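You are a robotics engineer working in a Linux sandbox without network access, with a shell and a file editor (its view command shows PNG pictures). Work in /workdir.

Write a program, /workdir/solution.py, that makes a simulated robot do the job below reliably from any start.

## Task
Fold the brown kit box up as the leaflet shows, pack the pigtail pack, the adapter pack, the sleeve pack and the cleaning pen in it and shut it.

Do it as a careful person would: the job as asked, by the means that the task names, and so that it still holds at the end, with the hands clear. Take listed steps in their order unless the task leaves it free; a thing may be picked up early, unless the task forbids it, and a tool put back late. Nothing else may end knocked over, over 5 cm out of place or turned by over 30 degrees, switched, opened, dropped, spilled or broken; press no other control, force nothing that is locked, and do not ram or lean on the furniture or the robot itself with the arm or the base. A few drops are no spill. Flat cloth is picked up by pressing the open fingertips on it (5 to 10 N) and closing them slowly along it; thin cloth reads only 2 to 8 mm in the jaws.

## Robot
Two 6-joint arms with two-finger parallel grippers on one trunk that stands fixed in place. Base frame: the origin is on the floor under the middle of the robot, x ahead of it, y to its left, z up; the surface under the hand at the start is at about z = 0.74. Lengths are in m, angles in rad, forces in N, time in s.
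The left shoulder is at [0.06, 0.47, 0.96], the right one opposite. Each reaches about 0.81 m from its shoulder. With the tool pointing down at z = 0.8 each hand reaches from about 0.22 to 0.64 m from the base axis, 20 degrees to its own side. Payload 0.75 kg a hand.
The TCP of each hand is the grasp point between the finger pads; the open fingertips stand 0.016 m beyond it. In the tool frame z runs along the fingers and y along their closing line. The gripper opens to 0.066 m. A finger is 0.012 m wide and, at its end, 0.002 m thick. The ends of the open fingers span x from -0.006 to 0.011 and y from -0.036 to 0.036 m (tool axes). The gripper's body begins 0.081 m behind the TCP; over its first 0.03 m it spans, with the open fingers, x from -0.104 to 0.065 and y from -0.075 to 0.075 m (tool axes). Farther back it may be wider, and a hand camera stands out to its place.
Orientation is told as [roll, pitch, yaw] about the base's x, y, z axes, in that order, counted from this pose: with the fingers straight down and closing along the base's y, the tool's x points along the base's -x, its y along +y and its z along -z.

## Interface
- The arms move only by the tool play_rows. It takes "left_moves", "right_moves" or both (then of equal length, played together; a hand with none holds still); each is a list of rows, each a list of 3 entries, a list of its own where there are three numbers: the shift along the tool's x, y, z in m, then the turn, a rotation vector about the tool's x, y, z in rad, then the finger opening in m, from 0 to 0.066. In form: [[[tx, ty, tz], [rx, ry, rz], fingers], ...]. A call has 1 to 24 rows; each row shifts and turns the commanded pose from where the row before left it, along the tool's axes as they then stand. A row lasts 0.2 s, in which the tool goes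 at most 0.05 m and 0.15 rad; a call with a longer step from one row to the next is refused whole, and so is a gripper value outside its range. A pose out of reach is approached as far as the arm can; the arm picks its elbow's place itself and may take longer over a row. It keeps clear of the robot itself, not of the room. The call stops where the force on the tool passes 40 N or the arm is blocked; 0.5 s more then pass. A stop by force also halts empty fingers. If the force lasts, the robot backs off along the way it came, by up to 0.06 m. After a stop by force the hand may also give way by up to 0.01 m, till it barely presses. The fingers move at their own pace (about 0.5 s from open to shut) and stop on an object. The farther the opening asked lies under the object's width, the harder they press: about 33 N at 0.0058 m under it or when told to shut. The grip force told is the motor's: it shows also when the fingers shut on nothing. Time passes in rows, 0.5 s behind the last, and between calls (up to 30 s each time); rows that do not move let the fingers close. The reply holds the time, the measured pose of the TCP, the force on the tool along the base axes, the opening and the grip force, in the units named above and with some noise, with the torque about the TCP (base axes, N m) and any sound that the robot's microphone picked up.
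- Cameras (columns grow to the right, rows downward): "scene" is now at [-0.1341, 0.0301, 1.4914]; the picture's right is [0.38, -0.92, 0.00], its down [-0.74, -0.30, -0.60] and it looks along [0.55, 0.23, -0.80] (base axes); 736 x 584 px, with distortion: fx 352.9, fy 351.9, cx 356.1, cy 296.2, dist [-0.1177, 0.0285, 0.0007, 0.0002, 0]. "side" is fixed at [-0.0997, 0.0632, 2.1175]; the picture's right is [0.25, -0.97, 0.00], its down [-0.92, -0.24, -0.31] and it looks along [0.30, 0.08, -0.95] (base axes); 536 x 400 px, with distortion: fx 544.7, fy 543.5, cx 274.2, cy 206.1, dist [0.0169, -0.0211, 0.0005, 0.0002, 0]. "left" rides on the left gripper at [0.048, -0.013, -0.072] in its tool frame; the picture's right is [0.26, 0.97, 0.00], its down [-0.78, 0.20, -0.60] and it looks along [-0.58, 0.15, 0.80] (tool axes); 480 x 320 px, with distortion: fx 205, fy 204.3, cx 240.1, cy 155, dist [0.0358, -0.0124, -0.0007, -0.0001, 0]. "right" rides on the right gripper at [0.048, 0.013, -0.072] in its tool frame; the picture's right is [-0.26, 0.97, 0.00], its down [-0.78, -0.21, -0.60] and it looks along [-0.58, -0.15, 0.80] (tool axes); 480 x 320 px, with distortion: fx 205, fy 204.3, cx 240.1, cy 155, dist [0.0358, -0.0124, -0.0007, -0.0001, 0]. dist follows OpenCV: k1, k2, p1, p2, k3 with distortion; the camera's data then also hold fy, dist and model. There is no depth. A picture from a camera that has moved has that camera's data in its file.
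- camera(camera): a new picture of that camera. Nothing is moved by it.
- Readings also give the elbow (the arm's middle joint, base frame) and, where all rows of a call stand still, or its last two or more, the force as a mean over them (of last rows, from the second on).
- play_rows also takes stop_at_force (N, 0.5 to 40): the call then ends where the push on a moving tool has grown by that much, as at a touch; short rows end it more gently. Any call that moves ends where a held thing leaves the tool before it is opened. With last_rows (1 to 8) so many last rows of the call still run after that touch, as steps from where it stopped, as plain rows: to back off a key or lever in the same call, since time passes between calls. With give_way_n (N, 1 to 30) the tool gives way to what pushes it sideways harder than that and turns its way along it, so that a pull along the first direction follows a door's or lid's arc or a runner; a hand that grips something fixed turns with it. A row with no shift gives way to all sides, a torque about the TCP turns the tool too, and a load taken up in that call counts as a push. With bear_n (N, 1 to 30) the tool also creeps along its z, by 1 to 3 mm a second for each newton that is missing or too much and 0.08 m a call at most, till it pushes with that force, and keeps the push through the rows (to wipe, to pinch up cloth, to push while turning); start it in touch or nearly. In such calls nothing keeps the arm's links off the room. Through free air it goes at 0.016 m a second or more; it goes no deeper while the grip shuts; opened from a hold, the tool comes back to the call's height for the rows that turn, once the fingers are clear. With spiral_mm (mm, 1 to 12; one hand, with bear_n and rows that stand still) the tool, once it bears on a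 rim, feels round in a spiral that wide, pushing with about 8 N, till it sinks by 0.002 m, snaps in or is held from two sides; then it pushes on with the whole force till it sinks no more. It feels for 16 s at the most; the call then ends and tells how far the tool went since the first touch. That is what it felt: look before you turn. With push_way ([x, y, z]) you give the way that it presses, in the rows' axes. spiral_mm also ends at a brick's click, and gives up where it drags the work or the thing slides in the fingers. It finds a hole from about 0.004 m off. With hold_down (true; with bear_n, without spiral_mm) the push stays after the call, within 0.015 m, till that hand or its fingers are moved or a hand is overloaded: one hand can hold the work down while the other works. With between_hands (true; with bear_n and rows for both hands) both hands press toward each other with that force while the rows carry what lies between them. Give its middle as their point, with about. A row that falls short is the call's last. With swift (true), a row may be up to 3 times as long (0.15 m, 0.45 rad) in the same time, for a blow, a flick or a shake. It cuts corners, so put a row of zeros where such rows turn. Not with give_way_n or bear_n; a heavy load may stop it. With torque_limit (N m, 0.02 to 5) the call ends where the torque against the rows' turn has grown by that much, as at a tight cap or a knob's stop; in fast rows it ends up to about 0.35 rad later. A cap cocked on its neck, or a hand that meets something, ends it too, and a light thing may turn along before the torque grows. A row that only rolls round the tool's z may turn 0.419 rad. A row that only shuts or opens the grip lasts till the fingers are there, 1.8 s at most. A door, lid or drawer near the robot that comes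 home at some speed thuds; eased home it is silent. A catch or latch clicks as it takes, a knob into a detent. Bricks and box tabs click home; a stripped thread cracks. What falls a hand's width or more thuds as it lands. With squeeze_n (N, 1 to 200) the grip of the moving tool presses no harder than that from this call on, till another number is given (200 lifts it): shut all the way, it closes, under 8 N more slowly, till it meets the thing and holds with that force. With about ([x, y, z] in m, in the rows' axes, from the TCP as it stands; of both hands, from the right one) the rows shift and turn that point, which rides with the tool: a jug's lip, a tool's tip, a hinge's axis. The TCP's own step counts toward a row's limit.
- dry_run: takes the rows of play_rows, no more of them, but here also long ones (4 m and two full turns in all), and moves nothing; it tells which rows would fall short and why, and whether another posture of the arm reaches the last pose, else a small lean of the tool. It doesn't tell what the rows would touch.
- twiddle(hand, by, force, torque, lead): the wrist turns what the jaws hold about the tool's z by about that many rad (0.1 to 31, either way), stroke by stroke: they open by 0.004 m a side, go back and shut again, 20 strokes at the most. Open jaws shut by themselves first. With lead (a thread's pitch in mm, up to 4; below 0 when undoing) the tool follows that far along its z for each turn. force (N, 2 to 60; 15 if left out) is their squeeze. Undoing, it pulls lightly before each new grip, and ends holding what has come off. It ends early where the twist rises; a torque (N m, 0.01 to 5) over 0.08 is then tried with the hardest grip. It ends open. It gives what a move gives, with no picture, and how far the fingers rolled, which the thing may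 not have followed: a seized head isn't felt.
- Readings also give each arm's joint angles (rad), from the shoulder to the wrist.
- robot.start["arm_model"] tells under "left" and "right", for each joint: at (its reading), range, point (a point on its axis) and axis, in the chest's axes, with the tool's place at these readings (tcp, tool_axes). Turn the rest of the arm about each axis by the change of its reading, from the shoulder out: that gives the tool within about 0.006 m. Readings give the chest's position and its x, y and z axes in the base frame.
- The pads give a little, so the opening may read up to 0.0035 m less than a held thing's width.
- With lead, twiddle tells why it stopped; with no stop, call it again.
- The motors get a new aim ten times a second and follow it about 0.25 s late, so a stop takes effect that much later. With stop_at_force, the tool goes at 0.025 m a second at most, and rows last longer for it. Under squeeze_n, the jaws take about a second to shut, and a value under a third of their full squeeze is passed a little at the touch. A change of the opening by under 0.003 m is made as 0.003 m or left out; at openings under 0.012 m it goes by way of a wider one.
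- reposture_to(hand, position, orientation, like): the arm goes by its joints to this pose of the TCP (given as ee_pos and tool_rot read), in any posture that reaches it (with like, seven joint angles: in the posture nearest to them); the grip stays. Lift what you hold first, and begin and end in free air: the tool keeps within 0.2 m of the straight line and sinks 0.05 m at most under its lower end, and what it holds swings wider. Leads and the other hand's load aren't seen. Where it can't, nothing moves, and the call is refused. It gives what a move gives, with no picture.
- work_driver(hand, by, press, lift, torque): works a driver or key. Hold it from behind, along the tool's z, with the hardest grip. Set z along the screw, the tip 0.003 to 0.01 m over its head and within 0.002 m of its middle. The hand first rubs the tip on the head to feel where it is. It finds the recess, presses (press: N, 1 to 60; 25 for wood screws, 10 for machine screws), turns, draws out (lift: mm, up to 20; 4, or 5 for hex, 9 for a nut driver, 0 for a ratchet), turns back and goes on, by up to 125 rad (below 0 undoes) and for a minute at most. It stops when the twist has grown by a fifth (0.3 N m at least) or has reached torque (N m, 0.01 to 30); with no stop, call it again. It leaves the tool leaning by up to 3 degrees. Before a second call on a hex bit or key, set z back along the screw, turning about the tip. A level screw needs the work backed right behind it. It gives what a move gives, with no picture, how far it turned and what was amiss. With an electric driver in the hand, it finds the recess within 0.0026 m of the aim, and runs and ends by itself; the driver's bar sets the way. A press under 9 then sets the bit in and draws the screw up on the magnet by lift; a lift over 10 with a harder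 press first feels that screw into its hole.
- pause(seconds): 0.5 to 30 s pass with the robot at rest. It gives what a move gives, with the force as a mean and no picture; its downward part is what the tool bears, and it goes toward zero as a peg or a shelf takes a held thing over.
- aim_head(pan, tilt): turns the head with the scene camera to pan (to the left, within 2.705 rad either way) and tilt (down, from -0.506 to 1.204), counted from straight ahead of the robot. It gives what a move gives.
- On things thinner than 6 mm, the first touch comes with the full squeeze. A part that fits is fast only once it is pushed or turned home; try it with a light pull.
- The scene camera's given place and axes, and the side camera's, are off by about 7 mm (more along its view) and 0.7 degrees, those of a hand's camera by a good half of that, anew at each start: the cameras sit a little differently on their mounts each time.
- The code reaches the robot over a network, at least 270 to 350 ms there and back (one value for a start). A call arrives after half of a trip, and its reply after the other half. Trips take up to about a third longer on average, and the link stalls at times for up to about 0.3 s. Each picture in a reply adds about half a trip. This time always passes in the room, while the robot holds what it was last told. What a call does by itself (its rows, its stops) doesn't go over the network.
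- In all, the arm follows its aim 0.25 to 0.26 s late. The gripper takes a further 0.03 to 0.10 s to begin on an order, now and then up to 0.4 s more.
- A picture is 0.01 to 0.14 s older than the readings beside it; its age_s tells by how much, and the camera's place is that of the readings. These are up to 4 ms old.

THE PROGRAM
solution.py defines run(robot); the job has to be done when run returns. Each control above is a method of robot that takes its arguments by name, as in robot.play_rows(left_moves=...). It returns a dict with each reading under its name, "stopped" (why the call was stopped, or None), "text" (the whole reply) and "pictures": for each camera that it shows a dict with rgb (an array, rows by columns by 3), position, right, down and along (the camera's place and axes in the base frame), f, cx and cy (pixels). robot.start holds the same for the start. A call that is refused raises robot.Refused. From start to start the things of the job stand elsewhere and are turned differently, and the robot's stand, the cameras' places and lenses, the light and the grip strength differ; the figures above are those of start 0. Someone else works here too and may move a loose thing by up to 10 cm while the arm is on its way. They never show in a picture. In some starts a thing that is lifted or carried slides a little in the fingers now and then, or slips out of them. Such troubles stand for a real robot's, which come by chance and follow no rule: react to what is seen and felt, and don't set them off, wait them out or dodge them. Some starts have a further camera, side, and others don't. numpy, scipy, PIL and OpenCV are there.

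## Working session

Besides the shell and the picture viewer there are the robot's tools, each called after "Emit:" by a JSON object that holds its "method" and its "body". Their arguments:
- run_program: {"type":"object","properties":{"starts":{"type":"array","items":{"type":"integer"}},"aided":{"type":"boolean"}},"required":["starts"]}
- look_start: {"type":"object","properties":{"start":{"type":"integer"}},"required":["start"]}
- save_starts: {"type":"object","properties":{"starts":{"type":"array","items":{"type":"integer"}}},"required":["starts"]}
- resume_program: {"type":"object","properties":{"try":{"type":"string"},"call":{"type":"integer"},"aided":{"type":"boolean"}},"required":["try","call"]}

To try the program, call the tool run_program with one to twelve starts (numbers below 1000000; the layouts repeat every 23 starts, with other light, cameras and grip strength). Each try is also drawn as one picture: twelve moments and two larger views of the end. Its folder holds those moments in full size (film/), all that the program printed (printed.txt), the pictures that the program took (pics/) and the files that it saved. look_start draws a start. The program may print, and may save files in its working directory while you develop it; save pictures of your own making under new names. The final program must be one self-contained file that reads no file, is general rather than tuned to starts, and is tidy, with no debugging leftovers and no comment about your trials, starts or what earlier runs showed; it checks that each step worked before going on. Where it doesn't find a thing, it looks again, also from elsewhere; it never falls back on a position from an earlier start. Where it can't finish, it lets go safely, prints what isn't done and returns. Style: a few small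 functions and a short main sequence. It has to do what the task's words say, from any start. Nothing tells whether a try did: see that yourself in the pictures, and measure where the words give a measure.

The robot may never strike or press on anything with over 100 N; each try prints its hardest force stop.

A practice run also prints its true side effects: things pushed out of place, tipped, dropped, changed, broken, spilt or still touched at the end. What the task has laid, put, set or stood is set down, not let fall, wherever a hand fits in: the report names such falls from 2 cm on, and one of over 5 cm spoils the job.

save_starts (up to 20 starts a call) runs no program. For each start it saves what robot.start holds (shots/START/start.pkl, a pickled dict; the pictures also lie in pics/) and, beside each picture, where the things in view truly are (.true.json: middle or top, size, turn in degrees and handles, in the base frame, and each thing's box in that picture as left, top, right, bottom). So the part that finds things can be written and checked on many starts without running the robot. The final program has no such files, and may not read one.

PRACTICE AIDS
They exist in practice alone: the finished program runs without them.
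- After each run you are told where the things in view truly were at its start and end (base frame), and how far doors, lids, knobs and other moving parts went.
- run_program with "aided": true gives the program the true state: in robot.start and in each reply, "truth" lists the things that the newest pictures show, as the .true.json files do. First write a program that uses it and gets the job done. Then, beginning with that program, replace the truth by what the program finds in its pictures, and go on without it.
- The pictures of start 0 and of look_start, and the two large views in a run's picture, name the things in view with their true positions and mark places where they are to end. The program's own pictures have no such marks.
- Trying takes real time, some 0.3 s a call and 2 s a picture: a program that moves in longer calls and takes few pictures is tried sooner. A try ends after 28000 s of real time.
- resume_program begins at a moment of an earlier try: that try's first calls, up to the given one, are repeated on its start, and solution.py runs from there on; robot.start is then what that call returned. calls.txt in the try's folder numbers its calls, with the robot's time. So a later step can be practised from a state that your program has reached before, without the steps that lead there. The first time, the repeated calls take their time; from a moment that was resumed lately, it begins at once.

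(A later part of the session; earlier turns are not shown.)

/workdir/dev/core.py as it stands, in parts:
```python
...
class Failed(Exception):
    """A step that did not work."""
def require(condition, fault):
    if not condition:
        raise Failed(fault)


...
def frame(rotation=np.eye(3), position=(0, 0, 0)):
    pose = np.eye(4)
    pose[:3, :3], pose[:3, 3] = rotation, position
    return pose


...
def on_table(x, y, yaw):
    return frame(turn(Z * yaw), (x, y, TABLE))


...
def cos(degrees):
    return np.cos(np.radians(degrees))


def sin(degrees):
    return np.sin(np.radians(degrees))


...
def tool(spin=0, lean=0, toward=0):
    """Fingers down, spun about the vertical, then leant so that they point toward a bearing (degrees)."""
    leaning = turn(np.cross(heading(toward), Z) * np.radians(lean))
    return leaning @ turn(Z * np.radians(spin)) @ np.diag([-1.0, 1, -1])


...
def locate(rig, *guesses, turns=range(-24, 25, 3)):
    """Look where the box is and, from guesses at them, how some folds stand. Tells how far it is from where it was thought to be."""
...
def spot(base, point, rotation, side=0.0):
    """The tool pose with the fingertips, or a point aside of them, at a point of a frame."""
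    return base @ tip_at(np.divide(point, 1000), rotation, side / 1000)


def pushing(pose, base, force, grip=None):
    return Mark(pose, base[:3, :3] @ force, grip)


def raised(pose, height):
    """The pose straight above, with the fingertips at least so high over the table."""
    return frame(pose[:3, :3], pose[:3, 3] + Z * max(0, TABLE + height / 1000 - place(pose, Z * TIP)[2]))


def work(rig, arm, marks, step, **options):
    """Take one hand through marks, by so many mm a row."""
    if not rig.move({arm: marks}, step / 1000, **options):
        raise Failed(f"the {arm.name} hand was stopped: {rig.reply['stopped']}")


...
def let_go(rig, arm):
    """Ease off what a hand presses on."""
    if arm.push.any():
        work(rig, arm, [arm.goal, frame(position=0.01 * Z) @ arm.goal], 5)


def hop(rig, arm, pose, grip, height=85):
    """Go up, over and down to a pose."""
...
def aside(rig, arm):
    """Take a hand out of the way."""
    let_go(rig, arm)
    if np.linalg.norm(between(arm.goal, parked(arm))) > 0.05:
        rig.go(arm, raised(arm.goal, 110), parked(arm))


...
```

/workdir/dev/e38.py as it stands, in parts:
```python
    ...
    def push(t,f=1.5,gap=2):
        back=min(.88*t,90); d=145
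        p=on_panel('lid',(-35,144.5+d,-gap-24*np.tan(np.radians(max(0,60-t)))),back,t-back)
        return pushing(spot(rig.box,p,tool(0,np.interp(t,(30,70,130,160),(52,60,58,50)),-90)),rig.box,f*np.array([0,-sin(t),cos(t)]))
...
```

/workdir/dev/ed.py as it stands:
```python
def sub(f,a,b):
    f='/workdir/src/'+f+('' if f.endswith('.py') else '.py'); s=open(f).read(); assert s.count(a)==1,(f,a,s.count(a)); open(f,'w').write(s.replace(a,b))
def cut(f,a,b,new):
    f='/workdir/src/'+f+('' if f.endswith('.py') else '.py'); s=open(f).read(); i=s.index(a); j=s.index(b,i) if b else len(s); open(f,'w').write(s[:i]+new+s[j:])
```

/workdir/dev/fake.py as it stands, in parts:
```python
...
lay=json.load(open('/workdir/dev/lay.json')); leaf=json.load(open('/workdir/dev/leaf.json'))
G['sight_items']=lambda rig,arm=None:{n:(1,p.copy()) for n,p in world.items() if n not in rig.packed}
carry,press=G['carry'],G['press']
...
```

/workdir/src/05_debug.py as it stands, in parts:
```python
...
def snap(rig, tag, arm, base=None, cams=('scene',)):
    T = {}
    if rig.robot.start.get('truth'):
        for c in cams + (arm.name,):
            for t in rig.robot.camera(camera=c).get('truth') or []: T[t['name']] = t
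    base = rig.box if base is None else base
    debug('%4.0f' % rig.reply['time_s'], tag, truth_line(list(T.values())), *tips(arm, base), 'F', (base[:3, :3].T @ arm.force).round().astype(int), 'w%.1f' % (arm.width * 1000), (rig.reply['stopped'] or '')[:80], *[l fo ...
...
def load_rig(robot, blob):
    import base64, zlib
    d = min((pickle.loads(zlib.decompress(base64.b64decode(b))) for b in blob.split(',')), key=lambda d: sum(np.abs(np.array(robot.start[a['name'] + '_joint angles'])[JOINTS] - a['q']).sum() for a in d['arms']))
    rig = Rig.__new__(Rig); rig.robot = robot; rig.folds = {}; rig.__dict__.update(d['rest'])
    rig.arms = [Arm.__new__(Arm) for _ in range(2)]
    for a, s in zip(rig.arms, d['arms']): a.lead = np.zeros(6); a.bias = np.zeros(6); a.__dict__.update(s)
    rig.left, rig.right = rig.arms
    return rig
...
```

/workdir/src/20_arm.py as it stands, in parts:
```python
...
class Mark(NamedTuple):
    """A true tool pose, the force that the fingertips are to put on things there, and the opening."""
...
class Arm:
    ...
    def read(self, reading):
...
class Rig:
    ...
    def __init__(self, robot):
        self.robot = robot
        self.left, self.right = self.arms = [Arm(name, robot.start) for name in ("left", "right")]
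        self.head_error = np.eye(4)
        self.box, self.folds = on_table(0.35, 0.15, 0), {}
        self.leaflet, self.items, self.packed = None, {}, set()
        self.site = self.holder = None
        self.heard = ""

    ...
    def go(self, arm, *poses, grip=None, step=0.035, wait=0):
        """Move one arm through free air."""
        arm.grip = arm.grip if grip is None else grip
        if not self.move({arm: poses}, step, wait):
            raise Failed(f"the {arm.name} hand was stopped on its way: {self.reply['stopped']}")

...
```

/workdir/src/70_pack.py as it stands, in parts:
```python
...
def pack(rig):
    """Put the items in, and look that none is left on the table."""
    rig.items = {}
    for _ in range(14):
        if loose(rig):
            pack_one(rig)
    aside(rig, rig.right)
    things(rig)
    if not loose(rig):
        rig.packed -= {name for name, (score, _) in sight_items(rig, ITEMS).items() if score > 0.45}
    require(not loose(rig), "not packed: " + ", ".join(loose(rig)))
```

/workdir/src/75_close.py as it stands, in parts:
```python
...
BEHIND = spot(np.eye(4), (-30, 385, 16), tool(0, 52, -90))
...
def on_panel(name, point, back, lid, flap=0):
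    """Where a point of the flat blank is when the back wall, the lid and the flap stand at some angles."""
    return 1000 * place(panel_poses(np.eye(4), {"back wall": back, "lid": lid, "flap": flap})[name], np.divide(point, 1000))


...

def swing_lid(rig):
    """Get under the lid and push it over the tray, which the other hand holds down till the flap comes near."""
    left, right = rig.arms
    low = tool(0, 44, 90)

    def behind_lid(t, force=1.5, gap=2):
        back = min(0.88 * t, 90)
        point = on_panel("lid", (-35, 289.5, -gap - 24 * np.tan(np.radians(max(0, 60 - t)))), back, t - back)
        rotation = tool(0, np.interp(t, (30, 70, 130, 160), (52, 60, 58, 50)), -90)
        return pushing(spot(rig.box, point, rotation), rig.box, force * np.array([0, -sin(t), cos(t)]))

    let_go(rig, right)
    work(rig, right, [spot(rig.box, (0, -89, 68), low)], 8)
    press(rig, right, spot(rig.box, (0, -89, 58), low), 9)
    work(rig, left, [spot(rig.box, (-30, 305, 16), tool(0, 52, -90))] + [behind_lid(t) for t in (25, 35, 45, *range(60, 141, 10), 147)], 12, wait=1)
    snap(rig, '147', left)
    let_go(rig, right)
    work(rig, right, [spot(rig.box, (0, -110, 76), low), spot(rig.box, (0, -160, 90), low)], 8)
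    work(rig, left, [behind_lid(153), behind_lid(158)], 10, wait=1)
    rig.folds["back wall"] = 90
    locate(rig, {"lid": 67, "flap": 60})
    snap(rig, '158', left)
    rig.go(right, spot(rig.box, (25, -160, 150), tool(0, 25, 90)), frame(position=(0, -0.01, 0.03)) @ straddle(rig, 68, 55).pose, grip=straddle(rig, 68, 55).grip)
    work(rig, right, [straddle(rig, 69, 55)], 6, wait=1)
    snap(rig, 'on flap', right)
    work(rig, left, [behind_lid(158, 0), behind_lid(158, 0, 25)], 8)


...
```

```bash
cd /workdir/dev; python3 - <<'E'
from ed import *
sub('70_pack.py','if score > 0.45}','if score > 0.3}')
cut('75_close.py','def swing_lid(rig):',None,'''def lid_angle(rig):
    """Look how far the lid has come over: 0 when it lies flat, 180 when it is shut."""
    guesses = ((90, 90, 90), (85, 70, 60), (85, 52, 45), (65, 45, 60), (42, 32, 60), (15, 0, 60))
    locate(rig, *(dict(zip(("back wall", "lid", "flap"), guess)) for guess in guesses))
    return rig.folds["back wall"] + rig.folds["lid"]


def swing_lid(rig):
    """Get under the lid and push it over the tray, which the other hand holds down till the flap comes near."""
    left, right = rig.arms
    low = tool(0, 44, 90)

    def behind_lid(t, force=1.5, gap=2):
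        back = min(0.88 * t, 90)
        point = on_panel("lid", (-35, 289.5, -gap - 24 * np.tan(np.radians(max(0, 60 - t)))), back, t - back)
        rotation = tool(0, np.interp(t, (30, 70, 130, 160), (52, 60, 58, 50)), -90)
        return pushing(spot(rig.box, point, rotation), rig.box, force * np.array([0, -sin(t), cos(t)]))

    if not right.push.any():
        lid_angle(rig)
        hop(rig, left, rig.box @ BEHIND, 0, 140)
        hop(rig, right, spot(rig.box, (0, -160, 90), low), 0)
    let_go(rig, right)
    if rig.folds["back wall"] + rig.folds["lid"] < 135:
        work(rig, right, [spot(rig.box, (0, -89, 68), low)], 8)
        press(rig, right, spot(rig.box, (0, -89, 58), low), 9)
    work(rig, left, [spot(rig.box, (-30, 305, 16), tool(0, 52, -90))] + [behind_lid(t) for t in (25, 35, 45, *range(60, 141, 10), 147)], 12, wait=1)
    snap(rig, '147', left)
    if right.push.any():
        let_go(rig, right)
        work(rig, right, [spot(rig.box, (0, -110, 76), low), spot(rig.box, (0, -160, 90), low)], 8)
    work(rig, left, [behind_lid(153), behind_lid(158)], 10, wait=1)
    rig.folds["back wall"] = 90
    locate(rig, {"lid": 67, "flap": 60})
    snap(rig, '158', left)
    rig.go(right, spot(rig.box, (25, -160, 150), tool(0, 25, 90)), frame(position=(0, -0.01, 0.03)) @ straddle(rig, 68, 55).pose, grip=straddle(rig, 68, 55).grip)
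    work(rig, right, [straddle(rig, 69, 55)], 6, wait=1)
    snap(rig, 'on flap', right)
    work(rig, left, [behind_lid(158, 0), behind_lid(158, 0, 25)], 8)


def straddle(rig, lid, flap, down=30):
    """The mark with one finger on the lid and the other on its flap."""
    on_top, in_front = on_panel("lid", (25, 292, -1), 90, lid), on_panel("flap", (25, 318.3 + down, -1), 90, lid, flap)
    _, ahead, up = on_top - in_front
    return Mark(spot(rig.box, (on_top + in_front) / 2, tool(0, np.degrees(np.arctan2(up, ahead)), 90)), grip=np.hypot(ahead, up) / 1000)


def insert_flap(rig):
    """Bend the flap in and lower it behind the front wall; if it lands on the wall, the hand is held up and bends it further."""
    right = rig.right
    for bend in (118, 130, 130):
        for stage in ((70, 72), (71, 95), (72, bend), (76, bend - 3), (80, bend - 12, 22)):
            work(rig, right, [straddle(rig, *stage)], 4, wait=1)
        held_up = 1000 * (right.pose - right.goal)[2, 3] + right.force[2]
        snap(rig, 'in %.1f' % held_up, right)
        if held_up < 10:
            return
    raise Failed("the flap does not go in")


def tuck(rig):
    """Put the flap in and press the lid home, with the other hand behind the back wall."""
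    left, right = rig.arms
    rear = tool(90, 35, -90)

    def on_top(lid, lean, grip, force=2):
        return pushing(spot(rig.box, on_panel("lid", (25, 292, -1), 90, lid), tool(0, lean, 90), grip / 2), rig.box, (0, 0, -force), grip / 1000)

    rig.go(left, frame(position=0.09 * rig.box[:3, 1]) @ left.goal, spot(rig.box, (20, 125, 110), rear), spot(rig.box, (20, 118, 45), rear), grip=0.06)
    work(rig, left, [spot(rig.box, (20, 102, 42), rear)], 6, wait=1)
    snap(rig, 'backed', left)
    insert_flap(rig)
    for mark in (on_top(81, 25, 42), on_top(84, 10, 42), on_top(87, 0, 40), on_top(90, 0, 36), on_top(90, 0, 36, 8)):
        work(rig, right, [mark], 4, wait=1)
    snap(rig, 'home', right)
    work(rig, right, [right.goal, raised(right.goal, 70)], 5)
    aside(rig, right)
    work(rig, left, [spot(rig.box, (20, 125, 45), rear)], 10)
    aside(rig, left)


def shut(rig):
    swing_lid(rig)
    tuck(rig)
    snap(rig, 'shut', rig.left)
    require(lid_angle(rig) > 171, "the lid does not stay shut")
''')
sub('20_arm.py','''self.box, self.folds = on_table(0.35, 0.15, 0), {}''','''self.box, self.folds = on_table(0.35, 0.15, 0), {"back wall": 0, "lid": 0}''')
sub('05_debug.py',"rig.folds = {}; rig.__dict__.update(d['rest'])","rig.site = rig.holder = None; rig.__dict__.update(d['rest']); rig.folds = {'back wall': 0, 'lid': 0, **rig.folds}")
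s=open('fake.py').read()
s=s.replace("G['sight_items']=lambda rig,arm=None:{n:(1,p.copy()) for n,p in world.items() if n not in rig.packed}","G['sight_items']=lambda rig,names,arm=None:{n:(1,p.copy()) for n,p in world.items() if n not in rig.packed}")
open('fake.py','w').write(s)
E
grep -n "site\b" ../src/05_debug.py | head -3; cd ..; grep -n "in rig.folds" src/*.py; ./mk.py; time python3 dev/fake.py 0 1 3 5 19 20 21
```

```text
42:    rig = Rig.__new__(Rig); rig.robot = robot; rig.site = rig.holder = None; rig.__dict__.update(d['rest']); rig.folds = {'back wall': 0, 'lid': 0, **rig.folds}
src/60_fold.py:80:    ajar = name in rig.folds
layout 0 about 779 s pigR sleR adaR cleR sleR adaR pigR (11 s)
layout 1 about 721 s adaR cleL sleR pigR (6 s)
layout 3 about 715 s cleR sleR adaR pigR (6 s)
layout 5 about 716 s cleR pigR adaR sleR (7 s)
layout 19 about 717 s adaR cleR pigR sleR (7 s)
layout 20 about 768 s adaR cleR sleR adaR cleR pigR (10 s)
layout 21 about 749 s pigR adaR cleR sleR (6 s)
real	0m54.936s
user	0m53.514s
sys	0m1.584s
```

Emit:
{"method": "run_program", "body": {"starts": [93,95,97,98,99,107,108,110,111,112,113,92], "aided": true}}

```text
start 93: the program ran to its end; ended at 106 s after 54 calls; force stops 0; side effects: kit box inner is still touched; picture: runs/112_start93/film.png
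truly, at the start (base frame, m): brown kit box middle [0.419, 0.138, 0.741], turned -15.0 degrees; pigtail pack middle [0.556, -0.209, 0.75], turned 132.0 degrees; brown kit box inside top [0.42, 0.14, 0.743], turned -15.0 degrees; adapter pack middle [0.514, -0.115, 0.751], turned -15.0 degrees; sleeve pack middle [0.373, -0.144, 0.749], turned -89.0 degrees; cleaning pen middle [0.264, -0.143, 0.749], turned -105.0 degrees; brown kit box front wall middle [0.389, 0.024, 0.741], turned to -0.0 degrees (shut 90.0, open 0.0); brown kit box left front ear middle [0.275, 0.055, 0.741], turned to -0.0 degrees (shut 90.0, open 0.0); brown kit box left side middle [0.305, 0.169, 0.741], turned to 0.0 degrees (shut 90.0, open 0.0); brown kit box inner wall middle [0.374, -0.033, 0.741], turned to -0.0 degrees (shut 90.0, open 0.0); brown kit box wall top middle [0.381, -0.005, 0.741], turned to -0.0 degrees (shut 90.0, open 0.0); brown kit box right front ear middle [0.503, -0.005, 0.741], turned to -0.0 degrees (shut 90.0, open 0.0); brown kit box right side middle [0.534, 0.108, 0.741], turned to 0.0 degrees (shut 90.0, open 0.0); brown kit box back wall middle [0.449, 0.253, 0.741], turned to -0.0 degrees (shut 90.0, open 0.0); brown kit box left back ear middle [0.335, 0.282, 0.741], turned to 0.0 degrees (shut 90.0, open 0.0); brown kit box right back ear middle [0.563, 0.222, 0.741], turned to 0.0 degrees (shut 90.0, open 0.0)
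truly, at the end (base frame, m): brown kit box middle [0.35, 0.196, 0.742], turned -2.0 degrees; pigtail pack middle [0.556, -0.209, 0.75], turned 132.0 degrees; brown kit box inside top [0.35, 0.197, 0.743], turned -2.0 degrees; adapter pack middle [0.514, -0.115, 0.751], turned -15.0 degrees; sleeve pack middle [0.373, -0.144, 0.749], turned -89.0 degrees; cleaning pen middle [0.264, -0.143, 0.749], turned -105.0 degrees; brown kit box inner wall middle [0.343, 0.018, 0.741], turned to 0.1 degrees (shut 90.0, open 0.0); brown kit box wall top middle [0.344, 0.048, 0.741], turned to -0.1 degrees (shut 90.0, open 0.0); brown kit box front wall middle [0.345, 0.078, 0.741], turned to -0.0 degrees (shut 90.0, open 0.0); brown kit box right front ear middle [0.463, 0.074, 0.742], turned to 0.0 degrees (shut 90.0, open 0.0); brown kit box left front ear middle [0.227, 0.083, 0.742], turned to 0.0 degrees (shut 90.0, open 0.0); brown kit box right side middle [0.468, 0.191, 0.742], turned to 0.0 degrees (shut 90.0, open 0.0); brown kit box left side middle [0.232, 0.2, 0.742], turned to 0.0 degrees (shut 90.0, open 0.0); brown kit box back wall middle [0.355, 0.314, 0.742], turned to 0.0 degrees (shut 90.0, open 0.0); brown kit box right back ear middle [0.473, 0.308, 0.742], turned to 0.0 degrees (shut 90.0, open 0.0); brown kit box left back ear middle [0.237, 0.318, 0.742], turned to 0.0 degrees (shut 90.0, open 0.0)
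truly, parts that move: brown kit box front wall turns from 90 (shut) to 0 (open) degrees: -0 at the start, -0 to -0 on the way, -0 at the end; brown kit box left front ear turns from 90 (shut) to 0 (open) degrees: -0 at the start, -0 to -0 on the way, 0 at the end; brown kit box left side turns from 90 (shut) to 0 (open) degrees: 0 at the start, 0 to 0 on the way, 0 at the end; brown kit box inner wall turns from 90 (shut) to 0 (open) degrees: -0 at the start, -0 to 0.1 on the way, 0.1 at the end; brown kit box wall top turns from 90 (shut) to 0 (open) degrees: -0 at the start, -0.1 to -0 on the way, -0.1 at the end; brown kit box right front ear turns from 90 (shut) to 0 (open) degrees: -0 at the start, -0 to -0 on the way, 0 at the end; brown kit box right side turns from 90 (shut) to 0 (open) degrees: 0 at the start, 0 to 0 on the way, 0 at the end; brown kit box back wall turns from 90 (shut) to 0 (open) degrees: -0 at the start, -0 to -0 on the way, 0 at the end
, key); save_rig(rig, key)
                         ~~~~~~~~^^^^^^^^^^
  File "solution.py", line 37, in save_rig
    pickle.dump(dict(arms=[dict(a.__dict__) for a in rig.arms], rest={k: v for k, v in rig.__dict__.items() if k not in ('robot', 'arms', 'left', 'right', 'seen')}), open(name + '.pkl', 'wb'))
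    ~~~~~~~~~~~^^^^^^^^^^^^^^^^^^^^^^^^^^^^^^^^^^^^^^^^^^^^^^^^^^^^^^^^^^^^^^^^^^^^^^^^^^^^^^^^^^^^^^^^^^^^^^^^^^^^^^^^^^^^^^^^^^^^^^^^^^^^^^^^^^^^^^^^^^^^^^^^^^^^^^^^^^^^^^^^^^^^^^^^^^^^^^^^^
_pickle.PicklingError: Can't pickle <class '<run_path>.Site'>: import of module '<run_path>' failed

start 95: the program ran to its end; ended at 126 s after 63 calls; force stops 0; side effects: kit box inner is still touched; picture: runs/112_start95/film.png
truly, at the start (base frame, m): brown kit box middle [0.367, 0.067, 0.741], turned 31.0 degrees; pigtail pack middle [0.535, -0.273, 0.75], turned 49.0 degrees; brown kit box inside top [0.366, 0.069, 0.743], turned 31.0 degrees; adapter pack middle [0.379, -0.199, 0.751], turned 112.0 degrees; sleeve pack middle [0.635, -0.193, 0.749], turned -166.0 degrees; cleaning pen middle [0.477, -0.171, 0.749], turned -129.0 degrees; brown kit box left side middle [0.266, 0.007, 0.741], turned to 0.0 degrees (shut 90.0, open 0.0); brown kit box front wall middle [0.428, -0.034, 0.741], turned to -0.0 degrees (shut 90.0, open 0.0); brown kit box left front ear middle [0.326, -0.094, 0.741], turned to -0.0 degrees (shut 90.0, open 0.0); brown kit box back wall middle [0.307, 0.169, 0.741], turned to -0.0 degrees (shut 90.0, open 0.0); brown kit box wall top middle [0.443, -0.06, 0.741], turned to -0.0 degrees (shut 90.0, open 0.0); brown kit box right side middle [0.469, 0.128, 0.741], turned to -0.0 degrees (shut 90.0, open 0.0); brown kit box inner wall middle [0.458, -0.085, 0.741], turned to -0.0 degrees (shut 90.0, open 0.0); brown kit box left back ear middle [0.206, 0.108, 0.741], turned to 0.0 degrees (shut 90.0, open 0.0); brown kit box right front ear middle [0.529, 0.027, 0.741], turned to -0.0 degrees (shut 90.0, open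 0.0); brown kit box right back ear middle [0.408, 0.229, 0.741], turned to 0.0 degrees (shut 90.0, open 0.0)
truly, at the end (base frame, m): brown kit box middle [0.338, 0.199, 0.742], turned 1.0 degrees; pigtail pack middle [0.535, -0.273, 0.75], turned 49.0 degrees; brown kit box inside top [0.338, 0.201, 0.743], turned 1.0 degrees; adapter pack middle [0.379, -0.199, 0.751], turned 112.0 degrees; sleeve pack middle [0.635, -0.193, 0.749], turned -166.0 degrees; cleaning pen middle [0.477, -0.171, 0.749], turned -129.0 degrees; brown kit box inner wall middle [0.34, 0.022, 0.741], turned to 0.1 degrees (shut 90.0, open 0.0); brown kit box wall top middle [0.34, 0.051, 0.741], turned to -0.1 degrees (shut 90.0, open 0.0); brown kit box front wall middle [0.34, 0.081, 0.741], turned to -0.0 degrees (shut 90.0, open 0.0); brown kit box right front ear middle [0.458, 0.083, 0.742], turned to 0.0 degrees (shut 90.0, open 0.0); brown kit box left front ear middle [0.222, 0.081, 0.742], turned to 0.0 degrees (shut 90.0, open 0.0); brown kit box right side middle [0.457, 0.2, 0.742], turned to 0.0 degrees (shut 90.0, open 0.0); brown kit box left side middle [0.22, 0.198, 0.742], turned to 0.0 degrees (shut 90.0, open 0.0); brown kit box back wall middle [0.337, 0.317, 0.742], turned to -0.0 degrees (shut 90.0, open 0.0); brown kit box right back ear middle [0.455, 0.318, 0.742], turned to 0.0 degrees (shut 90.0, open 0.0); brown kit box left back ear middle [0.219, 0.316, 0.742], turned to 0.0 degrees (shut 90.0, open 0.0)
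truly, parts that move: brown kit box left side turns from 90 (shut) to 0 (open) degrees: 0 at the start, 0 to 0 on the way, 0 at the end; brown kit box front wall turns from 90 (shut) to 0 (open) degrees: -0 at the start, -0 to -0 on the way, -0 at the end; brown kit box left front ear turns from 90 (shut) to 0 (open) degrees: -0 at the start, -0 to -0 on the way, 0 at the end; brown kit box back wall turns from 90 (shut) to 0 (open) degrees: -0 at the start, -0 to -0 on the way, -0 at the end; brown kit box wall top turns from 90 (shut) to 0 (open) degrees: -0 at the start, -0.1 to -0 on the way, -0.1 at the end; brown kit box right side turns from 90 (shut) to 0 (open) degrees: -0 at the start, -0 to -0 on the way, 0 at the end; brown kit box inner wall turns from 90 (shut) to 0 (open) degrees: -0 at the start, -0 to 0.1 on the way, 0.1 at the end; brown kit box left back ear turns from 90 (shut) to 0 (open) degrees: 0 at the start, 0 to 0 on the way, 0 at the end
, key); save_rig(rig, key)
                         ~~~~~~~~^^^^^^^^^^
  File "solution.py", line 37, in save_rig
    pickle.dump(dict(arms=[dict(a.__dict__) for a in rig.arms], rest={k: v for k, v in rig.__dict__.items() if k not in ('robot', 'arms', 'left', 'right', 'seen')}), open(name + '.pkl', 'wb'))
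    ~~~~~~~~~~~^^^^^^^^^^^^^^^^^^^^^^^^^^^^^^^^^^^^^^^^^^^^^^^^^^^^^^^^^^^^^^^^^^^^^^^^^^^^^^^^^^^^^^^^^^^^^^^^^^^^^^^^^^^^^^^^^^^^^^^^^^^^^^^^^^^^^^^^^^^^^^^^^^^^^^^^^^^^^^^^^^^^^^^^^^^^^^^^^
_pickle.PicklingError: Can't pickle <class '<run_path>.Site'>: import of module '<run_path>' failed

start 97: the program ran to its end; ended at 105 s after 55 calls; force stops 0; side effects: kit box inner is still touched; picture: runs/112_start97/film.png
truly, at the start (base frame, m): brown kit box middle [0.323, 0.049, 0.741], turned -24.0 degrees; pigtail pack middle [0.492, -0.231, 0.75], turned -60.0 degrees; brown kit box inside top [0.323, 0.051, 0.743], turned -24.0 degrees; adapter pack middle [0.229, -0.307, 0.751], turned -36.0 degrees; sleeve pack middle [0.379, -0.345, 0.749], turned 175.0 degrees; cleaning pen middle [0.367, -0.213, 0.749], turned 2.0 degrees; brown kit box front wall middle [0.274, -0.058, 0.741], turned to -0.0 degrees (shut 90.0, open 0.0); brown kit box wall top middle [0.262, -0.086, 0.741], turned to -0.0 degrees (shut 90.0, open 0.0); brown kit box inner wall middle [0.25, -0.112, 0.741], turned to -0.0 degrees (shut 90.0, open 0.0); brown kit box left side middle [0.215, 0.098, 0.741], turned to 0.0 degrees (shut 90.0, open 0.0); brown kit box right front ear middle [0.382, -0.106, 0.741], turned to -0.0 degrees (shut 90.0, open 0.0); brown kit box right side middle [0.43, 0.001, 0.741], turned to 0.0 degrees (shut 90.0, open 0.0); brown kit box back wall middle [0.371, 0.157, 0.741], turned to -0.0 degrees (shut 90.0, open 0.0); brown kit box left back ear middle [0.263, 0.205, 0.741], turned to 0.0 degrees (shut 90.0, open 0.0); brown kit box right back ear middle [0.479, 0.108, 0.741], turned to 0.0 degrees (shut 90.0, open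 0.0); brown kit box lid middle [0.418, 0.26, 0.741], turned to 0.0 degrees (shut 90.0, open 0.0)
truly, at the end (base frame, m): brown kit box middle [0.334, 0.202, 0.742], turned -3.0 degrees; pigtail pack middle [0.492, -0.231, 0.75], turned -60.0 degrees; brown kit box inside top [0.334, 0.204, 0.743], turned -3.0 degrees; adapter pack middle [0.229, -0.307, 0.751], turned -36.0 degrees; sleeve pack middle [0.379, -0.345, 0.749], turned 175.0 degrees; cleaning pen middle [0.367, -0.213, 0.749], turned 2.0 degrees; brown kit box inner wall middle [0.325, 0.025, 0.741], turned to 0.1 degrees (shut 90.0, open 0.0); brown kit box wall top middle [0.326, 0.054, 0.741], turned to -0.0 degrees (shut 90.0, open 0.0); brown kit box front wall middle [0.328, 0.084, 0.741], turned to -0.0 degrees (shut 90.0, open 0.0); brown kit box right front ear middle [0.446, 0.079, 0.742], turned to 0.0 degrees (shut 90.0, open 0.0); brown kit box left front ear middle [0.21, 0.091, 0.742], turned to 0.0 degrees (shut 90.0, open 0.0); brown kit box right side middle [0.452, 0.196, 0.742], turned to 0.0 degrees (shut 90.0, open 0.0); brown kit box left side middle [0.216, 0.209, 0.742], turned to 0.0 degrees (shut 90.0, open 0.0); brown kit box back wall middle [0.341, 0.32, 0.741], turned to -0.0 degrees (shut 90.0, open 0.0); brown kit box right back ear middle [0.459, 0.313, 0.742], turned to 0.0 degrees (shut 90.0, open 0.0); brown kit box left back ear middle [0.223, 0.326, 0.742], turned to 0.0 degrees (shut 90.0, open 0.0)
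truly, parts that move: brown kit box front wall turns from 90 (shut) to 0 (open) degrees: -0 at the start, -0 to -0 on the way, -0 at the end; brown kit box wall top turns from 90 (shut) to 0 (open) degrees: -0 at the start, -0 to -0 on the way, -0 at the end; brown kit box inner wall turns from 90 (shut) to 0 (open) degrees: -0 at the start, -0 to 0.1 on the way, 0.1 at the end; brown kit box left side turns from 90 (shut) to 0 (open) degrees: 0 at the start, 0 to 0 on the way, 0 at the end; brown kit box right front ear turns from 90 (shut) to 0 (open) degrees: -0 at the start, -0 to -0 on the way, 0 at the end; brown kit box right side turns from 90 (shut) to 0 (open) degrees: 0 at the start, 0 to 0 on the way, 0 at the end; brown kit box back wall turns from 90 (shut) to 0 (open) degrees: -0 at the start, -0 to -0 on the way, -0 at the end; brown kit box left back ear turns from 90 (shut) to 0 (open) degrees: 0 at the start, 0 to 0 on the way, 0 at the end
, key); save_rig(rig, key)
                         ~~~~~~~~^^^^^^^^^^
  File "solution.py", line 37, in save_rig
    pickle.dump(dict(arms=[dict(a.__dict__) for a in rig.arms], rest={k: v for k, v in rig.__dict__.items() if k not in ('robot', 'arms', 'left', 'right', 'seen')}), open(name + '.pkl', 'wb'))
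    ~~~~~~~~~~~^^^^^^^^^^^^^^^^^^^^^^^^^^^^^^^^^^^^^^^^^^^^^^^^^^^^^^^^^^^^^^^^^^^^^^^^^^^^^^^^^^^^^^^^^^^^^^^^^^^^^^^^^^^^^^^^^^^^^^^^^^^^^^^^^^^^^^^^^^^^^^^^^^^^^^^^^^^^^^^^^^^^^^^^^^^^^^^^^
_pickle.PicklingError: Can't pickle <class '<run_path>.Site'>: import of module '<run_path>' failed

start 98: the program ran to its end; ended at 258 s after 130 calls; force stops 0; side effects: kit box inner is still touched; picture: runs/112_start98/film.png
truly, at the start (base frame, m): brown kit box middle [0.318, 0.203, 0.741], turned 25.0 degrees; pigtail pack middle [0.599, -0.069, 0.75], turned 142.0 degrees; brown kit box inside top [0.317, 0.205, 0.743], turned 25.0 degrees; adapter pack middle [0.494, -0.012, 0.751], turned 74.0 degrees; sleeve pack middle [0.241, -0.071, 0.749], turned 107.0 degrees; cleaning pen middle [0.378, -0.127, 0.749], turned 47.0 degrees; brown kit box inner wall middle [0.393, 0.043, 0.741], turned to -0.0 degrees (shut 90.0, open 0.0); brown kit box left front ear middle [0.261, 0.047, 0.741], turned to -0.0 degrees (shut 90.0, open 0.0); brown kit box wall top middle [0.381, 0.069, 0.741], turned to -0.0 degrees (shut 90.0, open 0.0); brown kit box right side middle [0.425, 0.254, 0.741], turned to 0.0 degrees (shut 90.0, open 0.0); brown kit box front wall middle [0.368, 0.096, 0.741], turned to -0.0 degrees (shut 90.0, open 0.0); brown kit box back wall middle [0.268, 0.31, 0.741], turned to -0.0 degrees (shut 90.0, open 0.0); brown kit box right front ear middle [0.475, 0.147, 0.741], turned to -0.0 degrees (shut 90.0, open 0.0); brown kit box right back ear middle [0.375, 0.36, 0.741], turned to 0.0 degrees (shut 90.0, open 0.0); brown kit box left side middle [0.211, 0.153, 0.741], turned to 0.0 degrees (shut 90.0, open 0.0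); brown kit box left back ear middle [0.161, 0.26, 0.741], turned to 0.0 degrees (shut 90.0, open 0.0)
truly, at the end (base frame, m): brown kit box middle [0.346, 0.195, 0.742], turned 0.0 degrees; pigtail pack middle [0.599, -0.069, 0.75], turned 142.0 degrees; brown kit box inside top [0.346, 0.197, 0.743], turned 0.0 degrees; adapter pack middle [0.43, -0.167, 0.751], turned 44.0 degrees; sleeve pack middle [0.241, -0.071, 0.749], turned 107.0 degrees; cleaning pen middle [0.378, -0.127, 0.749], turned 47.0 degrees; brown kit box inner wall middle [0.348, 0.017, 0.741], turned to 0.1 degrees (shut 90.0, open 0.0); brown kit box wall top middle [0.347, 0.047, 0.741], turned to -0.0 degrees (shut 90.0, open 0.0); brown kit box front wall middle [0.347, 0.077, 0.741], turned to -0.0 degrees (shut 90.0, open 0.0); brown kit box left front ear middle [0.229, 0.076, 0.742], turned to 0.0 degrees (shut 90.0, open 0.0); brown kit box right front ear middle [0.465, 0.078, 0.742], turned to 0.0 degrees (shut 90.0, open 0.0); brown kit box left side middle [0.228, 0.194, 0.742], turned to 0.0 degrees (shut 90.0, open 0.0); brown kit box right side middle [0.464, 0.196, 0.742], turned to 0.0 degrees (shut 90.0, open 0.0); brown kit box back wall middle [0.345, 0.313, 0.742], turned to -0.0 degrees (shut 90.0, open 0.0); brown kit box left back ear middle [0.227, 0.311, 0.742], turned to 0.0 degrees (shut 90.0, open 0.0); brown kit box right back ear middle [0.463, 0.313, 0.742], turned to 0.0 degrees (shut 90.0, open 0.0)
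truly, parts that move: brown kit box inner wall turns from 90 (shut) to 0 (open) degrees: -0 at the start, -0 to 0.1 on the way, 0.1 at the end; brown kit box left front ear turns from 90 (shut) to 0 (open) degrees: -0 at the start, -0 to -0 on the way, 0 at the end; brown kit box wall top turns from 90 (shut) to 0 (open) degrees: -0 at the start, -0 to -0 on the way, -0 at the end; brown kit box right side turns from 90 (shut) to 0 (open) degrees: 0 at the start, 0 to 0 on the way, 0 at the end; brown kit box front wall turns from 90 (shut) to 0 (open) degrees: -0 at the start, -0 to -0 on the way, -0 at the end; brown kit box back wall turns from 90 (shut) to 0 (open) degrees: -0 at the start, -0 to -0 on the way, -0 at the end; brown kit box right front ear turns from 90 (shut) to 0 (open) degrees: -0 at the start, -0 to -0 on the way, 0 at the end; brown kit box right back ear turns from 90 (shut) to 0 (open) degrees: 0 at the start, 0 to 0 on the way, 0 at the end
, key); save_rig(rig, key)
                         ~~~~~~~~^^^^^^^^^^
  File "solution.py", line 37, in save_rig
    pickle.dump(dict(arms=[dict(a.__dict__) for a in rig.arms], rest={k: v for k, v in rig.__dict__.items() if k not in ('robot', 'arms', 'left', 'right', 'seen')}), open(name + '.pkl', 'wb'))
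    ~~~~~~~~~~~^^^^^^^^^^^^^^^^^^^^^^^^^^^^^^^^^^^^^^^^^^^^^^^^^^^^^^^^^^^^^^^^^^^^^^^^^^^^^^^^^^^^^^^^^^^^^^^^^^^^^^^^^^^^^^^^^^^^^^^^^^^^^^^^^^^^^^^^^^^^^^^^^^^^^^^^^^^^^^^^^^^^^^^^^^^^^^^^^
_pickle.PicklingError: Can't pickle <class '<run_path>.Site'>: import of module '<run_path>' failed

start 99: the program ran to its end; ended at 136 s after 72 calls; force stops 0; side effects: kit box inner is still touched; picture: runs/112_start99/film.png
truly, at the start (base frame, m): brown kit box middle [0.398, 0.134, 0.741], turned 4.0 degrees; pigtail pack middle [0.546, -0.128, 0.75], turned 83.0 degrees; brown kit box inside top [0.397, 0.136, 0.743], turned 4.0 degrees; adapter pack middle [0.391, -0.225, 0.751], turned 18.0 degrees; sleeve pack middle [0.463, -0.126, 0.749], turned 102.0 degrees; cleaning pen middle [0.319, -0.105, 0.749], turned -67.0 degrees; brown kit box left side middle [0.28, 0.125, 0.741], turned to 0.0 degrees (shut 90.0, open 0.0); brown kit box left front ear middle [0.289, 0.008, 0.741], turned to -0.0 degrees (shut 90.0, open 0.0); brown kit box front wall middle [0.407, 0.016, 0.741], turned to -0.0 degrees (shut 90.0, open 0.0); brown kit box wall top middle [0.409, -0.013, 0.741], turned to -0.0 degrees (shut 90.0, open 0.0); brown kit box inner wall middle [0.411, -0.043, 0.741], turned to -0.0 degrees (shut 90.0, open 0.0); brown kit box left back ear middle [0.271, 0.242, 0.741], turned to 0.0 degrees (shut 90.0, open 0.0); brown kit box back wall middle [0.388, 0.252, 0.741], turned to -0.0 degrees (shut 90.0, open 0.0); brown kit box right side middle [0.515, 0.144, 0.741], turned to 0.0 degrees (shut 90.0, open 0.0); brown kit box right front ear middle [0.524, 0.026, 0.741], turned to -0.0 degrees (shut 90.0, open 0.0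); brown kit box right back ear middle [0.506, 0.261, 0.741], turned to 0.0 degrees (shut 90.0, open 0.0)
truly, at the end (base frame, m): brown kit box middle [0.337, 0.196, 0.742], turned -2.0 degrees; pigtail pack middle [0.546, -0.128, 0.75], turned 83.0 degrees; brown kit box inside top [0.337, 0.198, 0.743], turned -2.0 degrees; adapter pack middle [0.391, -0.225, 0.751], turned 18.0 degrees; sleeve pack middle [0.463, -0.126, 0.749], turned 102.0 degrees; cleaning pen middle [0.366, -0.134, 0.749], turned 2.0 degrees; brown kit box inner wall middle [0.331, 0.019, 0.741], turned to 0.0 degrees (shut 90.0, open 0.0); brown kit box wall top middle [0.332, 0.048, 0.741], turned to -0.0 degrees (shut 90.0, open 0.0); brown kit box front wall middle [0.333, 0.078, 0.741], turned to -0.0 degrees (shut 90.0, open 0.0); brown kit box left front ear middle [0.215, 0.083, 0.742], turned to -0.0 degrees (shut 90.0, open 0.0); brown kit box right front ear middle [0.451, 0.075, 0.742], turned to -0.0 degrees (shut 90.0, open 0.0); brown kit box left side middle [0.219, 0.2, 0.742], turned to 0.0 degrees (shut 90.0, open 0.0); brown kit box right side middle [0.455, 0.192, 0.742], turned to 0.0 degrees (shut 90.0, open 0.0); brown kit box back wall middle [0.341, 0.315, 0.742], turned to -0.0 degrees (shut 90.0, open 0.0); brown kit box left back ear middle [0.223, 0.318, 0.742], turned to 0.1 degrees (shut 90.0, open 0.0); brown kit box right back ear middle [0.459, 0.31, 0.742], turned to 0.0 degrees (shut 90.0, open 0.0)
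truly, parts that move: brown kit box left side turns from 90 (shut) to 0 (open) degrees: 0 at the start, 0 to 0 on the way, 0 at the end; brown kit box left front ear turns from 90 (shut) to 0 (open) degrees: -0 at the start, -0 to -0 on the way, -0 at the end; brown kit box front wall turns from 90 (shut) to 0 (open) degrees: -0 at the start, -0 to -0 on the way, -0 at the end; brown kit box wall top turns from 90 (shut) to 0 (open) degrees: -0 at the start, -0 to -0 on the way, -0 at the end; brown kit box inner wall turns from 90 (shut) to 0 (open) degrees: -0 at the start, -0 to -0 on the way, 0 at the end; brown kit box left back ear turns from 90 (shut) to 0 (open) degrees: 0 at the start, 0 to 0.1 on the way, 0.1 at the end; brown kit box back wall turns from 90 (shut) to 0 (open) degrees: -0 at the start, -0 to -0 on the way, -0 at the end; brown kit box right side turns from 90 (shut) to 0 (open) degrees: 0 at the start, 0 to 0 on the way, 0 at the end
, key); save_rig(rig, key)
                         ~~~~~~~~^^^^^^^^^^
  File "solution.py", line 37, in save_rig
    pickle.dump(dict(arms=[dict(a.__dict__) for a in rig.arms], rest={k: v for k, v in rig.__dict__.items() if k not in ('robot', 'arms', 'left', 'right', 'seen')}), open(name + '.pkl', 'wb'))
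    ~~~~~~~~~~~^^^^^^^^^^^^^^^^^^^^^^^^^^^^^^^^^^^^^^^^^^^^^^^^^^^^^^^^^^^^^^^^^^^^^^^^^^^^^^^^^^^^^^^^^^^^^^^^^^^^^^^^^^^^^^^^^^^^^^^^^^^^^^^^^^^^^^^^^^^^^^^^^^^^^^^^^^^^^^^^^^^^^^^^^^^^^^^^^
_pickle.PicklingError: Can't pickle <class '<run_path>.Site'>: import of module '<run_path>' failed

start 107: the program ran to its end; ended at 155 s after 86 calls; force stops 0; side effects: kit box inner is still touched; picture: runs/112_start107/film.png
truly, at the start (base frame, m): brown kit box middle [0.378, 0.188, 0.741], turned 29.0 degrees; pigtail pack middle [0.578, -0.051, 0.75], turned -79.0 degrees; brown kit box inside top [0.377, 0.19, 0.743], turned 29.0 degrees; adapter pack middle [0.428, -0.15, 0.751], turned -95.0 degrees; sleeve pack middle [0.339, -0.142, 0.749], turned -64.0 degrees; cleaning pen middle [0.248, -0.008, 0.749], turned 79.0 degrees; brown kit box back wall middle [0.321, 0.292, 0.741], turned to -0.0 degrees (shut 90.0, open 0.0); brown kit box left side middle [0.274, 0.131, 0.741], turned to 0.0 degrees (shut 90.0, open 0.0); brown kit box right side middle [0.482, 0.245, 0.741], turned to 0.0 degrees (shut 90.0, open 0.0); brown kit box left front ear middle [0.331, 0.028, 0.741], turned to -0.0 degrees (shut 90.0, open 0.0); brown kit box left back ear middle [0.218, 0.234, 0.741], turned to 0.0 degrees (shut 90.0, open 0.0); brown kit box front wall middle [0.435, 0.084, 0.741], turned to -0.0 degrees (shut 90.0, open 0.0); brown kit box right back ear middle [0.425, 0.348, 0.741], turned to 0.0 degrees (shut 90.0, open 0.0); brown kit box wall top middle [0.449, 0.058, 0.741], turned to -0.0 degrees (shut 90.0, open 0.0); brown kit box right front ear middle [0.538, 0.142, 0.741], turned to -0.0 degrees (shut 90.0, open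 0.0); brown kit box inner wall middle [0.463, 0.033, 0.741], turned to -0.0 degrees (shut 90.0, open 0.0)
truly, at the end (base frame, m): brown kit box middle [0.33, 0.202, 0.742], turned 1.0 degrees; pigtail pack middle [0.578, -0.051, 0.75], turned -79.0 degrees; brown kit box inside top [0.33, 0.204, 0.743], turned 1.0 degrees; adapter pack middle [0.428, -0.15, 0.751], turned -95.0 degrees; sleeve pack middle [0.339, -0.142, 0.749], turned -64.0 degrees; cleaning pen middle [0.509, -0.146, 0.749], turned 90.0 degrees; brown kit box inner wall middle [0.333, 0.025, 0.741], turned to 0.1 degrees (shut 90.0, open 0.0); brown kit box wall top middle [0.332, 0.054, 0.741], turned to -0.1 degrees (shut 90.0, open 0.0); brown kit box front wall middle [0.332, 0.084, 0.742], turned to -0.0 degrees (shut 90.0, open 0.0); brown kit box right front ear middle [0.45, 0.087, 0.742], turned to 0.0 degrees (shut 90.0, open 0.0); brown kit box left front ear middle [0.214, 0.083, 0.742], turned to 0.0 degrees (shut 90.0, open 0.0); brown kit box right side middle [0.448, 0.204, 0.742], turned to 0.0 degrees (shut 90.0, open 0.0); brown kit box left side middle [0.212, 0.2, 0.742], turned to 0.0 degrees (shut 90.0, open 0.0); brown kit box back wall middle [0.328, 0.321, 0.742], turned to -0.0 degrees (shut 90.0, open 0.0); brown kit box right back ear middle [0.446, 0.322, 0.742], turned to 0.0 degrees (shut 90.0, open 0.0); brown kit box left back ear middle [0.21, 0.318, 0.742], turned to 0.0 degrees (shut 90.0, open 0.0)
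truly, parts that move: brown kit box back wall turns from 90 (shut) to 0 (open) degrees: -0 at the start, -0 to -0 on the way, -0 at the end; brown kit box left side turns from 90 (shut) to 0 (open) degrees: 0 at the start, 0 to 0 on the way, 0 at the end; brown kit box right side turns from 90 (shut) to 0 (open) degrees: 0 at the start, 0 to 0 on the way, 0 at the end; brown kit box left front ear turns from 90 (shut) to 0 (open) degrees: -0 at the start, -0 to -0 on the way, 0 at the end; brown kit box left back ear turns from 90 (shut) to 0 (open) degrees: 0 at the start, 0 to 0 on the way, 0 at the end; brown kit box front wall turns from 90 (shut) to 0 (open) degrees: -0 at the start, -0 to -0 on the way, -0 at the end; brown kit box right back ear turns from 90 (shut) to 0 (open) degrees: 0 at the start, 0 to 0 on the way, 0 at the end; brown kit box wall top turns from 90 (shut) to 0 (open) degrees: -0 at the start, -0.1 to -0 on the way, -0.1 at the end
, key); save_rig(rig, key)
                         ~~~~~~~~^^^^^^^^^^
  File "solution.py", line 37, in save_rig
    pickle.dump(dict(arms=[dict(a.__dict__) for a in rig.arms], rest={k: v for k, v in rig.__dict__.items() if k not in ('robot', 'arms', 'left', 'right', 'seen')}), open(name + '.pkl', 'wb'))
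    ~~~~~~~~~~~^^^^^^^^^^^^^^^^^^^^^^^^^^^^^^^^^^^^^^^^^^^^^^^^^^^^^^^^^^^^^^^^^^^^^^^^^^^^^^^^^^^^^^^^^^^^^^^^^^^^^^^^^^^^^^^^^^^^^^^^^^^^^^^^^^^^^^^^^^^^^^^^^^^^^^^^^^^^^^^^^^^^^^^^^^^^^^^^^
_pickle.PicklingError: Can't pickle <class '<run_path>.Site'>: import of module '<run_path>' failed

start 108: the program ran to its end; ended at 123 s after 62 calls; force stops 0; side effects: kit box inner is still touched; picture: runs/112_start108/film.png
truly, at the start (base frame, m): brown kit box middle [0.315, 0.001, 0.741], turned 33.0 degrees; pigtail pack middle [0.495, -0.264, 0.75], turned -128.0 degrees; brown kit box inside top [0.314, 0.002, 0.743], turned 33.0 degrees; adapter pack middle [0.395, -0.274, 0.751], turned 164.0 degrees; sleeve pack middle [0.306, -0.285, 0.749], turned 156.0 degrees; cleaning pen middle [0.225, -0.226, 0.749], turned -98.0 degrees; brown kit box left front ear middle [0.279, -0.162, 0.741], turned to -0.0 degrees (shut 90.0, open 0.0); brown kit box back wall middle [0.251, 0.1, 0.741], turned to -0.0 degrees (shut 90.0, open 0.0); brown kit box left side middle [0.215, -0.063, 0.741], turned to 0.0 degrees (shut 90.0, open 0.0); brown kit box inner wall middle [0.411, -0.149, 0.741], turned to -0.0 degrees (shut 90.0, open 0.0); brown kit box wall top middle [0.395, -0.124, 0.741], turned to -0.0 degrees (shut 90.0, open 0.0); brown kit box right side middle [0.414, 0.064, 0.741], turned to 0.0 degrees (shut 90.0, open 0.0); brown kit box front wall middle [0.379, -0.099, 0.741], turned to -0.0 degrees (shut 90.0, open 0.0); brown kit box left back ear middle [0.152, 0.036, 0.741], turned to 0.0 degrees (shut 90.0, open 0.0); brown kit box right back ear middle [0.351, 0.163, 0.741], turned to 0.0 degrees (shut 90.0, open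 0.0); brown kit box right front ear middle [0.478, -0.035, 0.741], turned to -0.0 degrees (shut 90.0, open 0.0)
truly, at the end (base frame, m): brown kit box middle [0.335, 0.194, 0.742], turned 2.0 degrees; pigtail pack middle [0.495, -0.264, 0.75], turned -128.0 degrees; brown kit box inside top [0.335, 0.196, 0.743], turned 2.0 degrees; adapter pack middle [0.395, -0.274, 0.751], turned 164.0 degrees; sleeve pack middle [0.306, -0.285, 0.749], turned 156.0 degrees; cleaning pen middle [0.225, -0.226, 0.749], turned -98.0 degrees; brown kit box inner wall middle [0.342, 0.017, 0.741], turned to 0.1 degrees (shut 90.0, open 0.0); brown kit box wall top middle [0.341, 0.046, 0.741], turned to -0.1 degrees (shut 90.0, open 0.0); brown kit box front wall middle [0.34, 0.076, 0.741], turned to -0.0 degrees (shut 90.0, open 0.0); brown kit box right front ear middle [0.458, 0.081, 0.742], turned to 0.0 degrees (shut 90.0, open 0.0); brown kit box left front ear middle [0.222, 0.072, 0.742], turned to 0.0 degrees (shut 90.0, open 0.0); brown kit box right side middle [0.454, 0.199, 0.742], turned to 0.0 degrees (shut 90.0, open 0.0); brown kit box left side middle [0.217, 0.19, 0.742], turned to 0.0 degrees (shut 90.0, open 0.0); leaflet middle [0.638, 0.073, 0.873], turned -78.0 degrees; brown kit box back wall middle [0.331, 0.312, 0.741], turned to -0.0 degrees (shut 90.0, open 0.0); brown kit box right back ear middle [0.449, 0.316, 0.742], turned to 0.0 degrees (shut 90.0, open 0.0)
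truly, parts that move: brown kit box left front ear turns from 90 (shut) to 0 (open) degrees: -0 at the start, -0 to -0 on the way, 0 at the end; brown kit box back wall turns from 90 (shut) to 0 (open) degrees: -0 at the start, -0 to -0 on the way, -0 at the end; brown kit box left side turns from 90 (shut) to 0 (open) degrees: 0 at the start, 0 to 0 on the way, 0 at the end; brown kit box inner wall turns from 90 (shut) to 0 (open) degrees: -0 at the start, -0 to 0.2 on the way, 0.1 at the end; brown kit box wall top turns from 90 (shut) to 0 (open) degrees: -0 at the start, -0.1 to -0 on the way, -0.1 at the end; brown kit box right side turns from 90 (shut) to 0 (open) degrees: 0 at the start, 0 to 0 on the way, 0 at the end; brown kit box front wall turns from 90 (shut) to 0 (open) degrees: -0 at the start, -0 to -0 on the way, -0 at the end; brown kit box left back ear turns from 90 (shut) to 0 (open) degrees: 0 at the start, 0 to 0 on the way, 0 at the end
, key); save_rig(rig, key)
                         ~~~~~~~~^^^^^^^^^^
  File "solution.py", line 37, in save_rig
    pickle.dump(dict(arms=[dict(a.__dict__) for a in rig.arms], rest={k: v for k, v in rig.__dict__.items() if k not in ('robot', 'arms', 'left', 'right', 'seen')}), open(name + '.pkl', 'wb'))
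    ~~~~~~~~~~~^^^^^^^^^^^^^^^^^^^^^^^^^^^^^^^^^^^^^^^^^^^^^^^^^^^^^^^^^^^^^^^^^^^^^^^^^^^^^^^^^^^^^^^^^^^^^^^^^^^^^^^^^^^^^^^^^^^^^^^^^^^^^^^^^^^^^^^^^^^^^^^^^^^^^^^^^^^^^^^^^^^^^^^^^^^^^^^^^
_pickle.PicklingError: Can't pickle <class '<run_path>.Site'>: import of module '<run_path>' failed

start 110: the program ran to its end; ended at 178 s after 96 calls; force stops 0; side effects: kit box inner is still touched; picture: runs/112_start110/film.png
truly, at the start (base frame, m): brown kit box middle [0.326, 0.26, 0.741], turned -12.0 degrees; pigtail pack middle [0.436, -0.112, 0.75], turned 100.0 degrees; brown kit box inside top [0.326, 0.261, 0.743], turned -12.0 degrees; adapter pack middle [0.461, 0.004, 0.751], turned -71.0 degrees; sleeve pack middle [0.232, -0.024, 0.749], turned 168.0 degrees; cleaning pen middle [0.266, -0.146, 0.749], turned 127.0 degrees; brown kit box inner wall middle [0.29, 0.086, 0.741], turned to -0.0 degrees (shut 90.0, open 0.0); brown kit box wall top middle [0.296, 0.115, 0.741], turned to -0.0 degrees (shut 90.0, open 0.0); brown kit box right front ear middle [0.418, 0.121, 0.741], turned to -0.0 degrees (shut 90.0, open 0.0); brown kit box front wall middle [0.302, 0.144, 0.741], turned to -0.0 degrees (shut 90.0, open 0.0); brown kit box left front ear middle [0.187, 0.168, 0.741], turned to -0.0 degrees (shut 90.0, open 0.0); brown kit box right side middle [0.442, 0.236, 0.741], turned to 0.0 degrees (shut 90.0, open 0.0); brown kit box left side middle [0.21, 0.283, 0.741], turned to 0.0 degrees (shut 90.0, open 0.0); brown kit box back wall middle [0.349, 0.376, 0.741], turned to -0.0 degrees (shut 90.0, open 0.0); brown kit box right back ear middle [0.465, 0.351, 0.741], turned to 0.0 degrees (shut 90.0, open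 0.0); brown kit box left back ear middle [0.234, 0.399, 0.741], turned to 0.0 degrees (shut 90.0, open 0.0)
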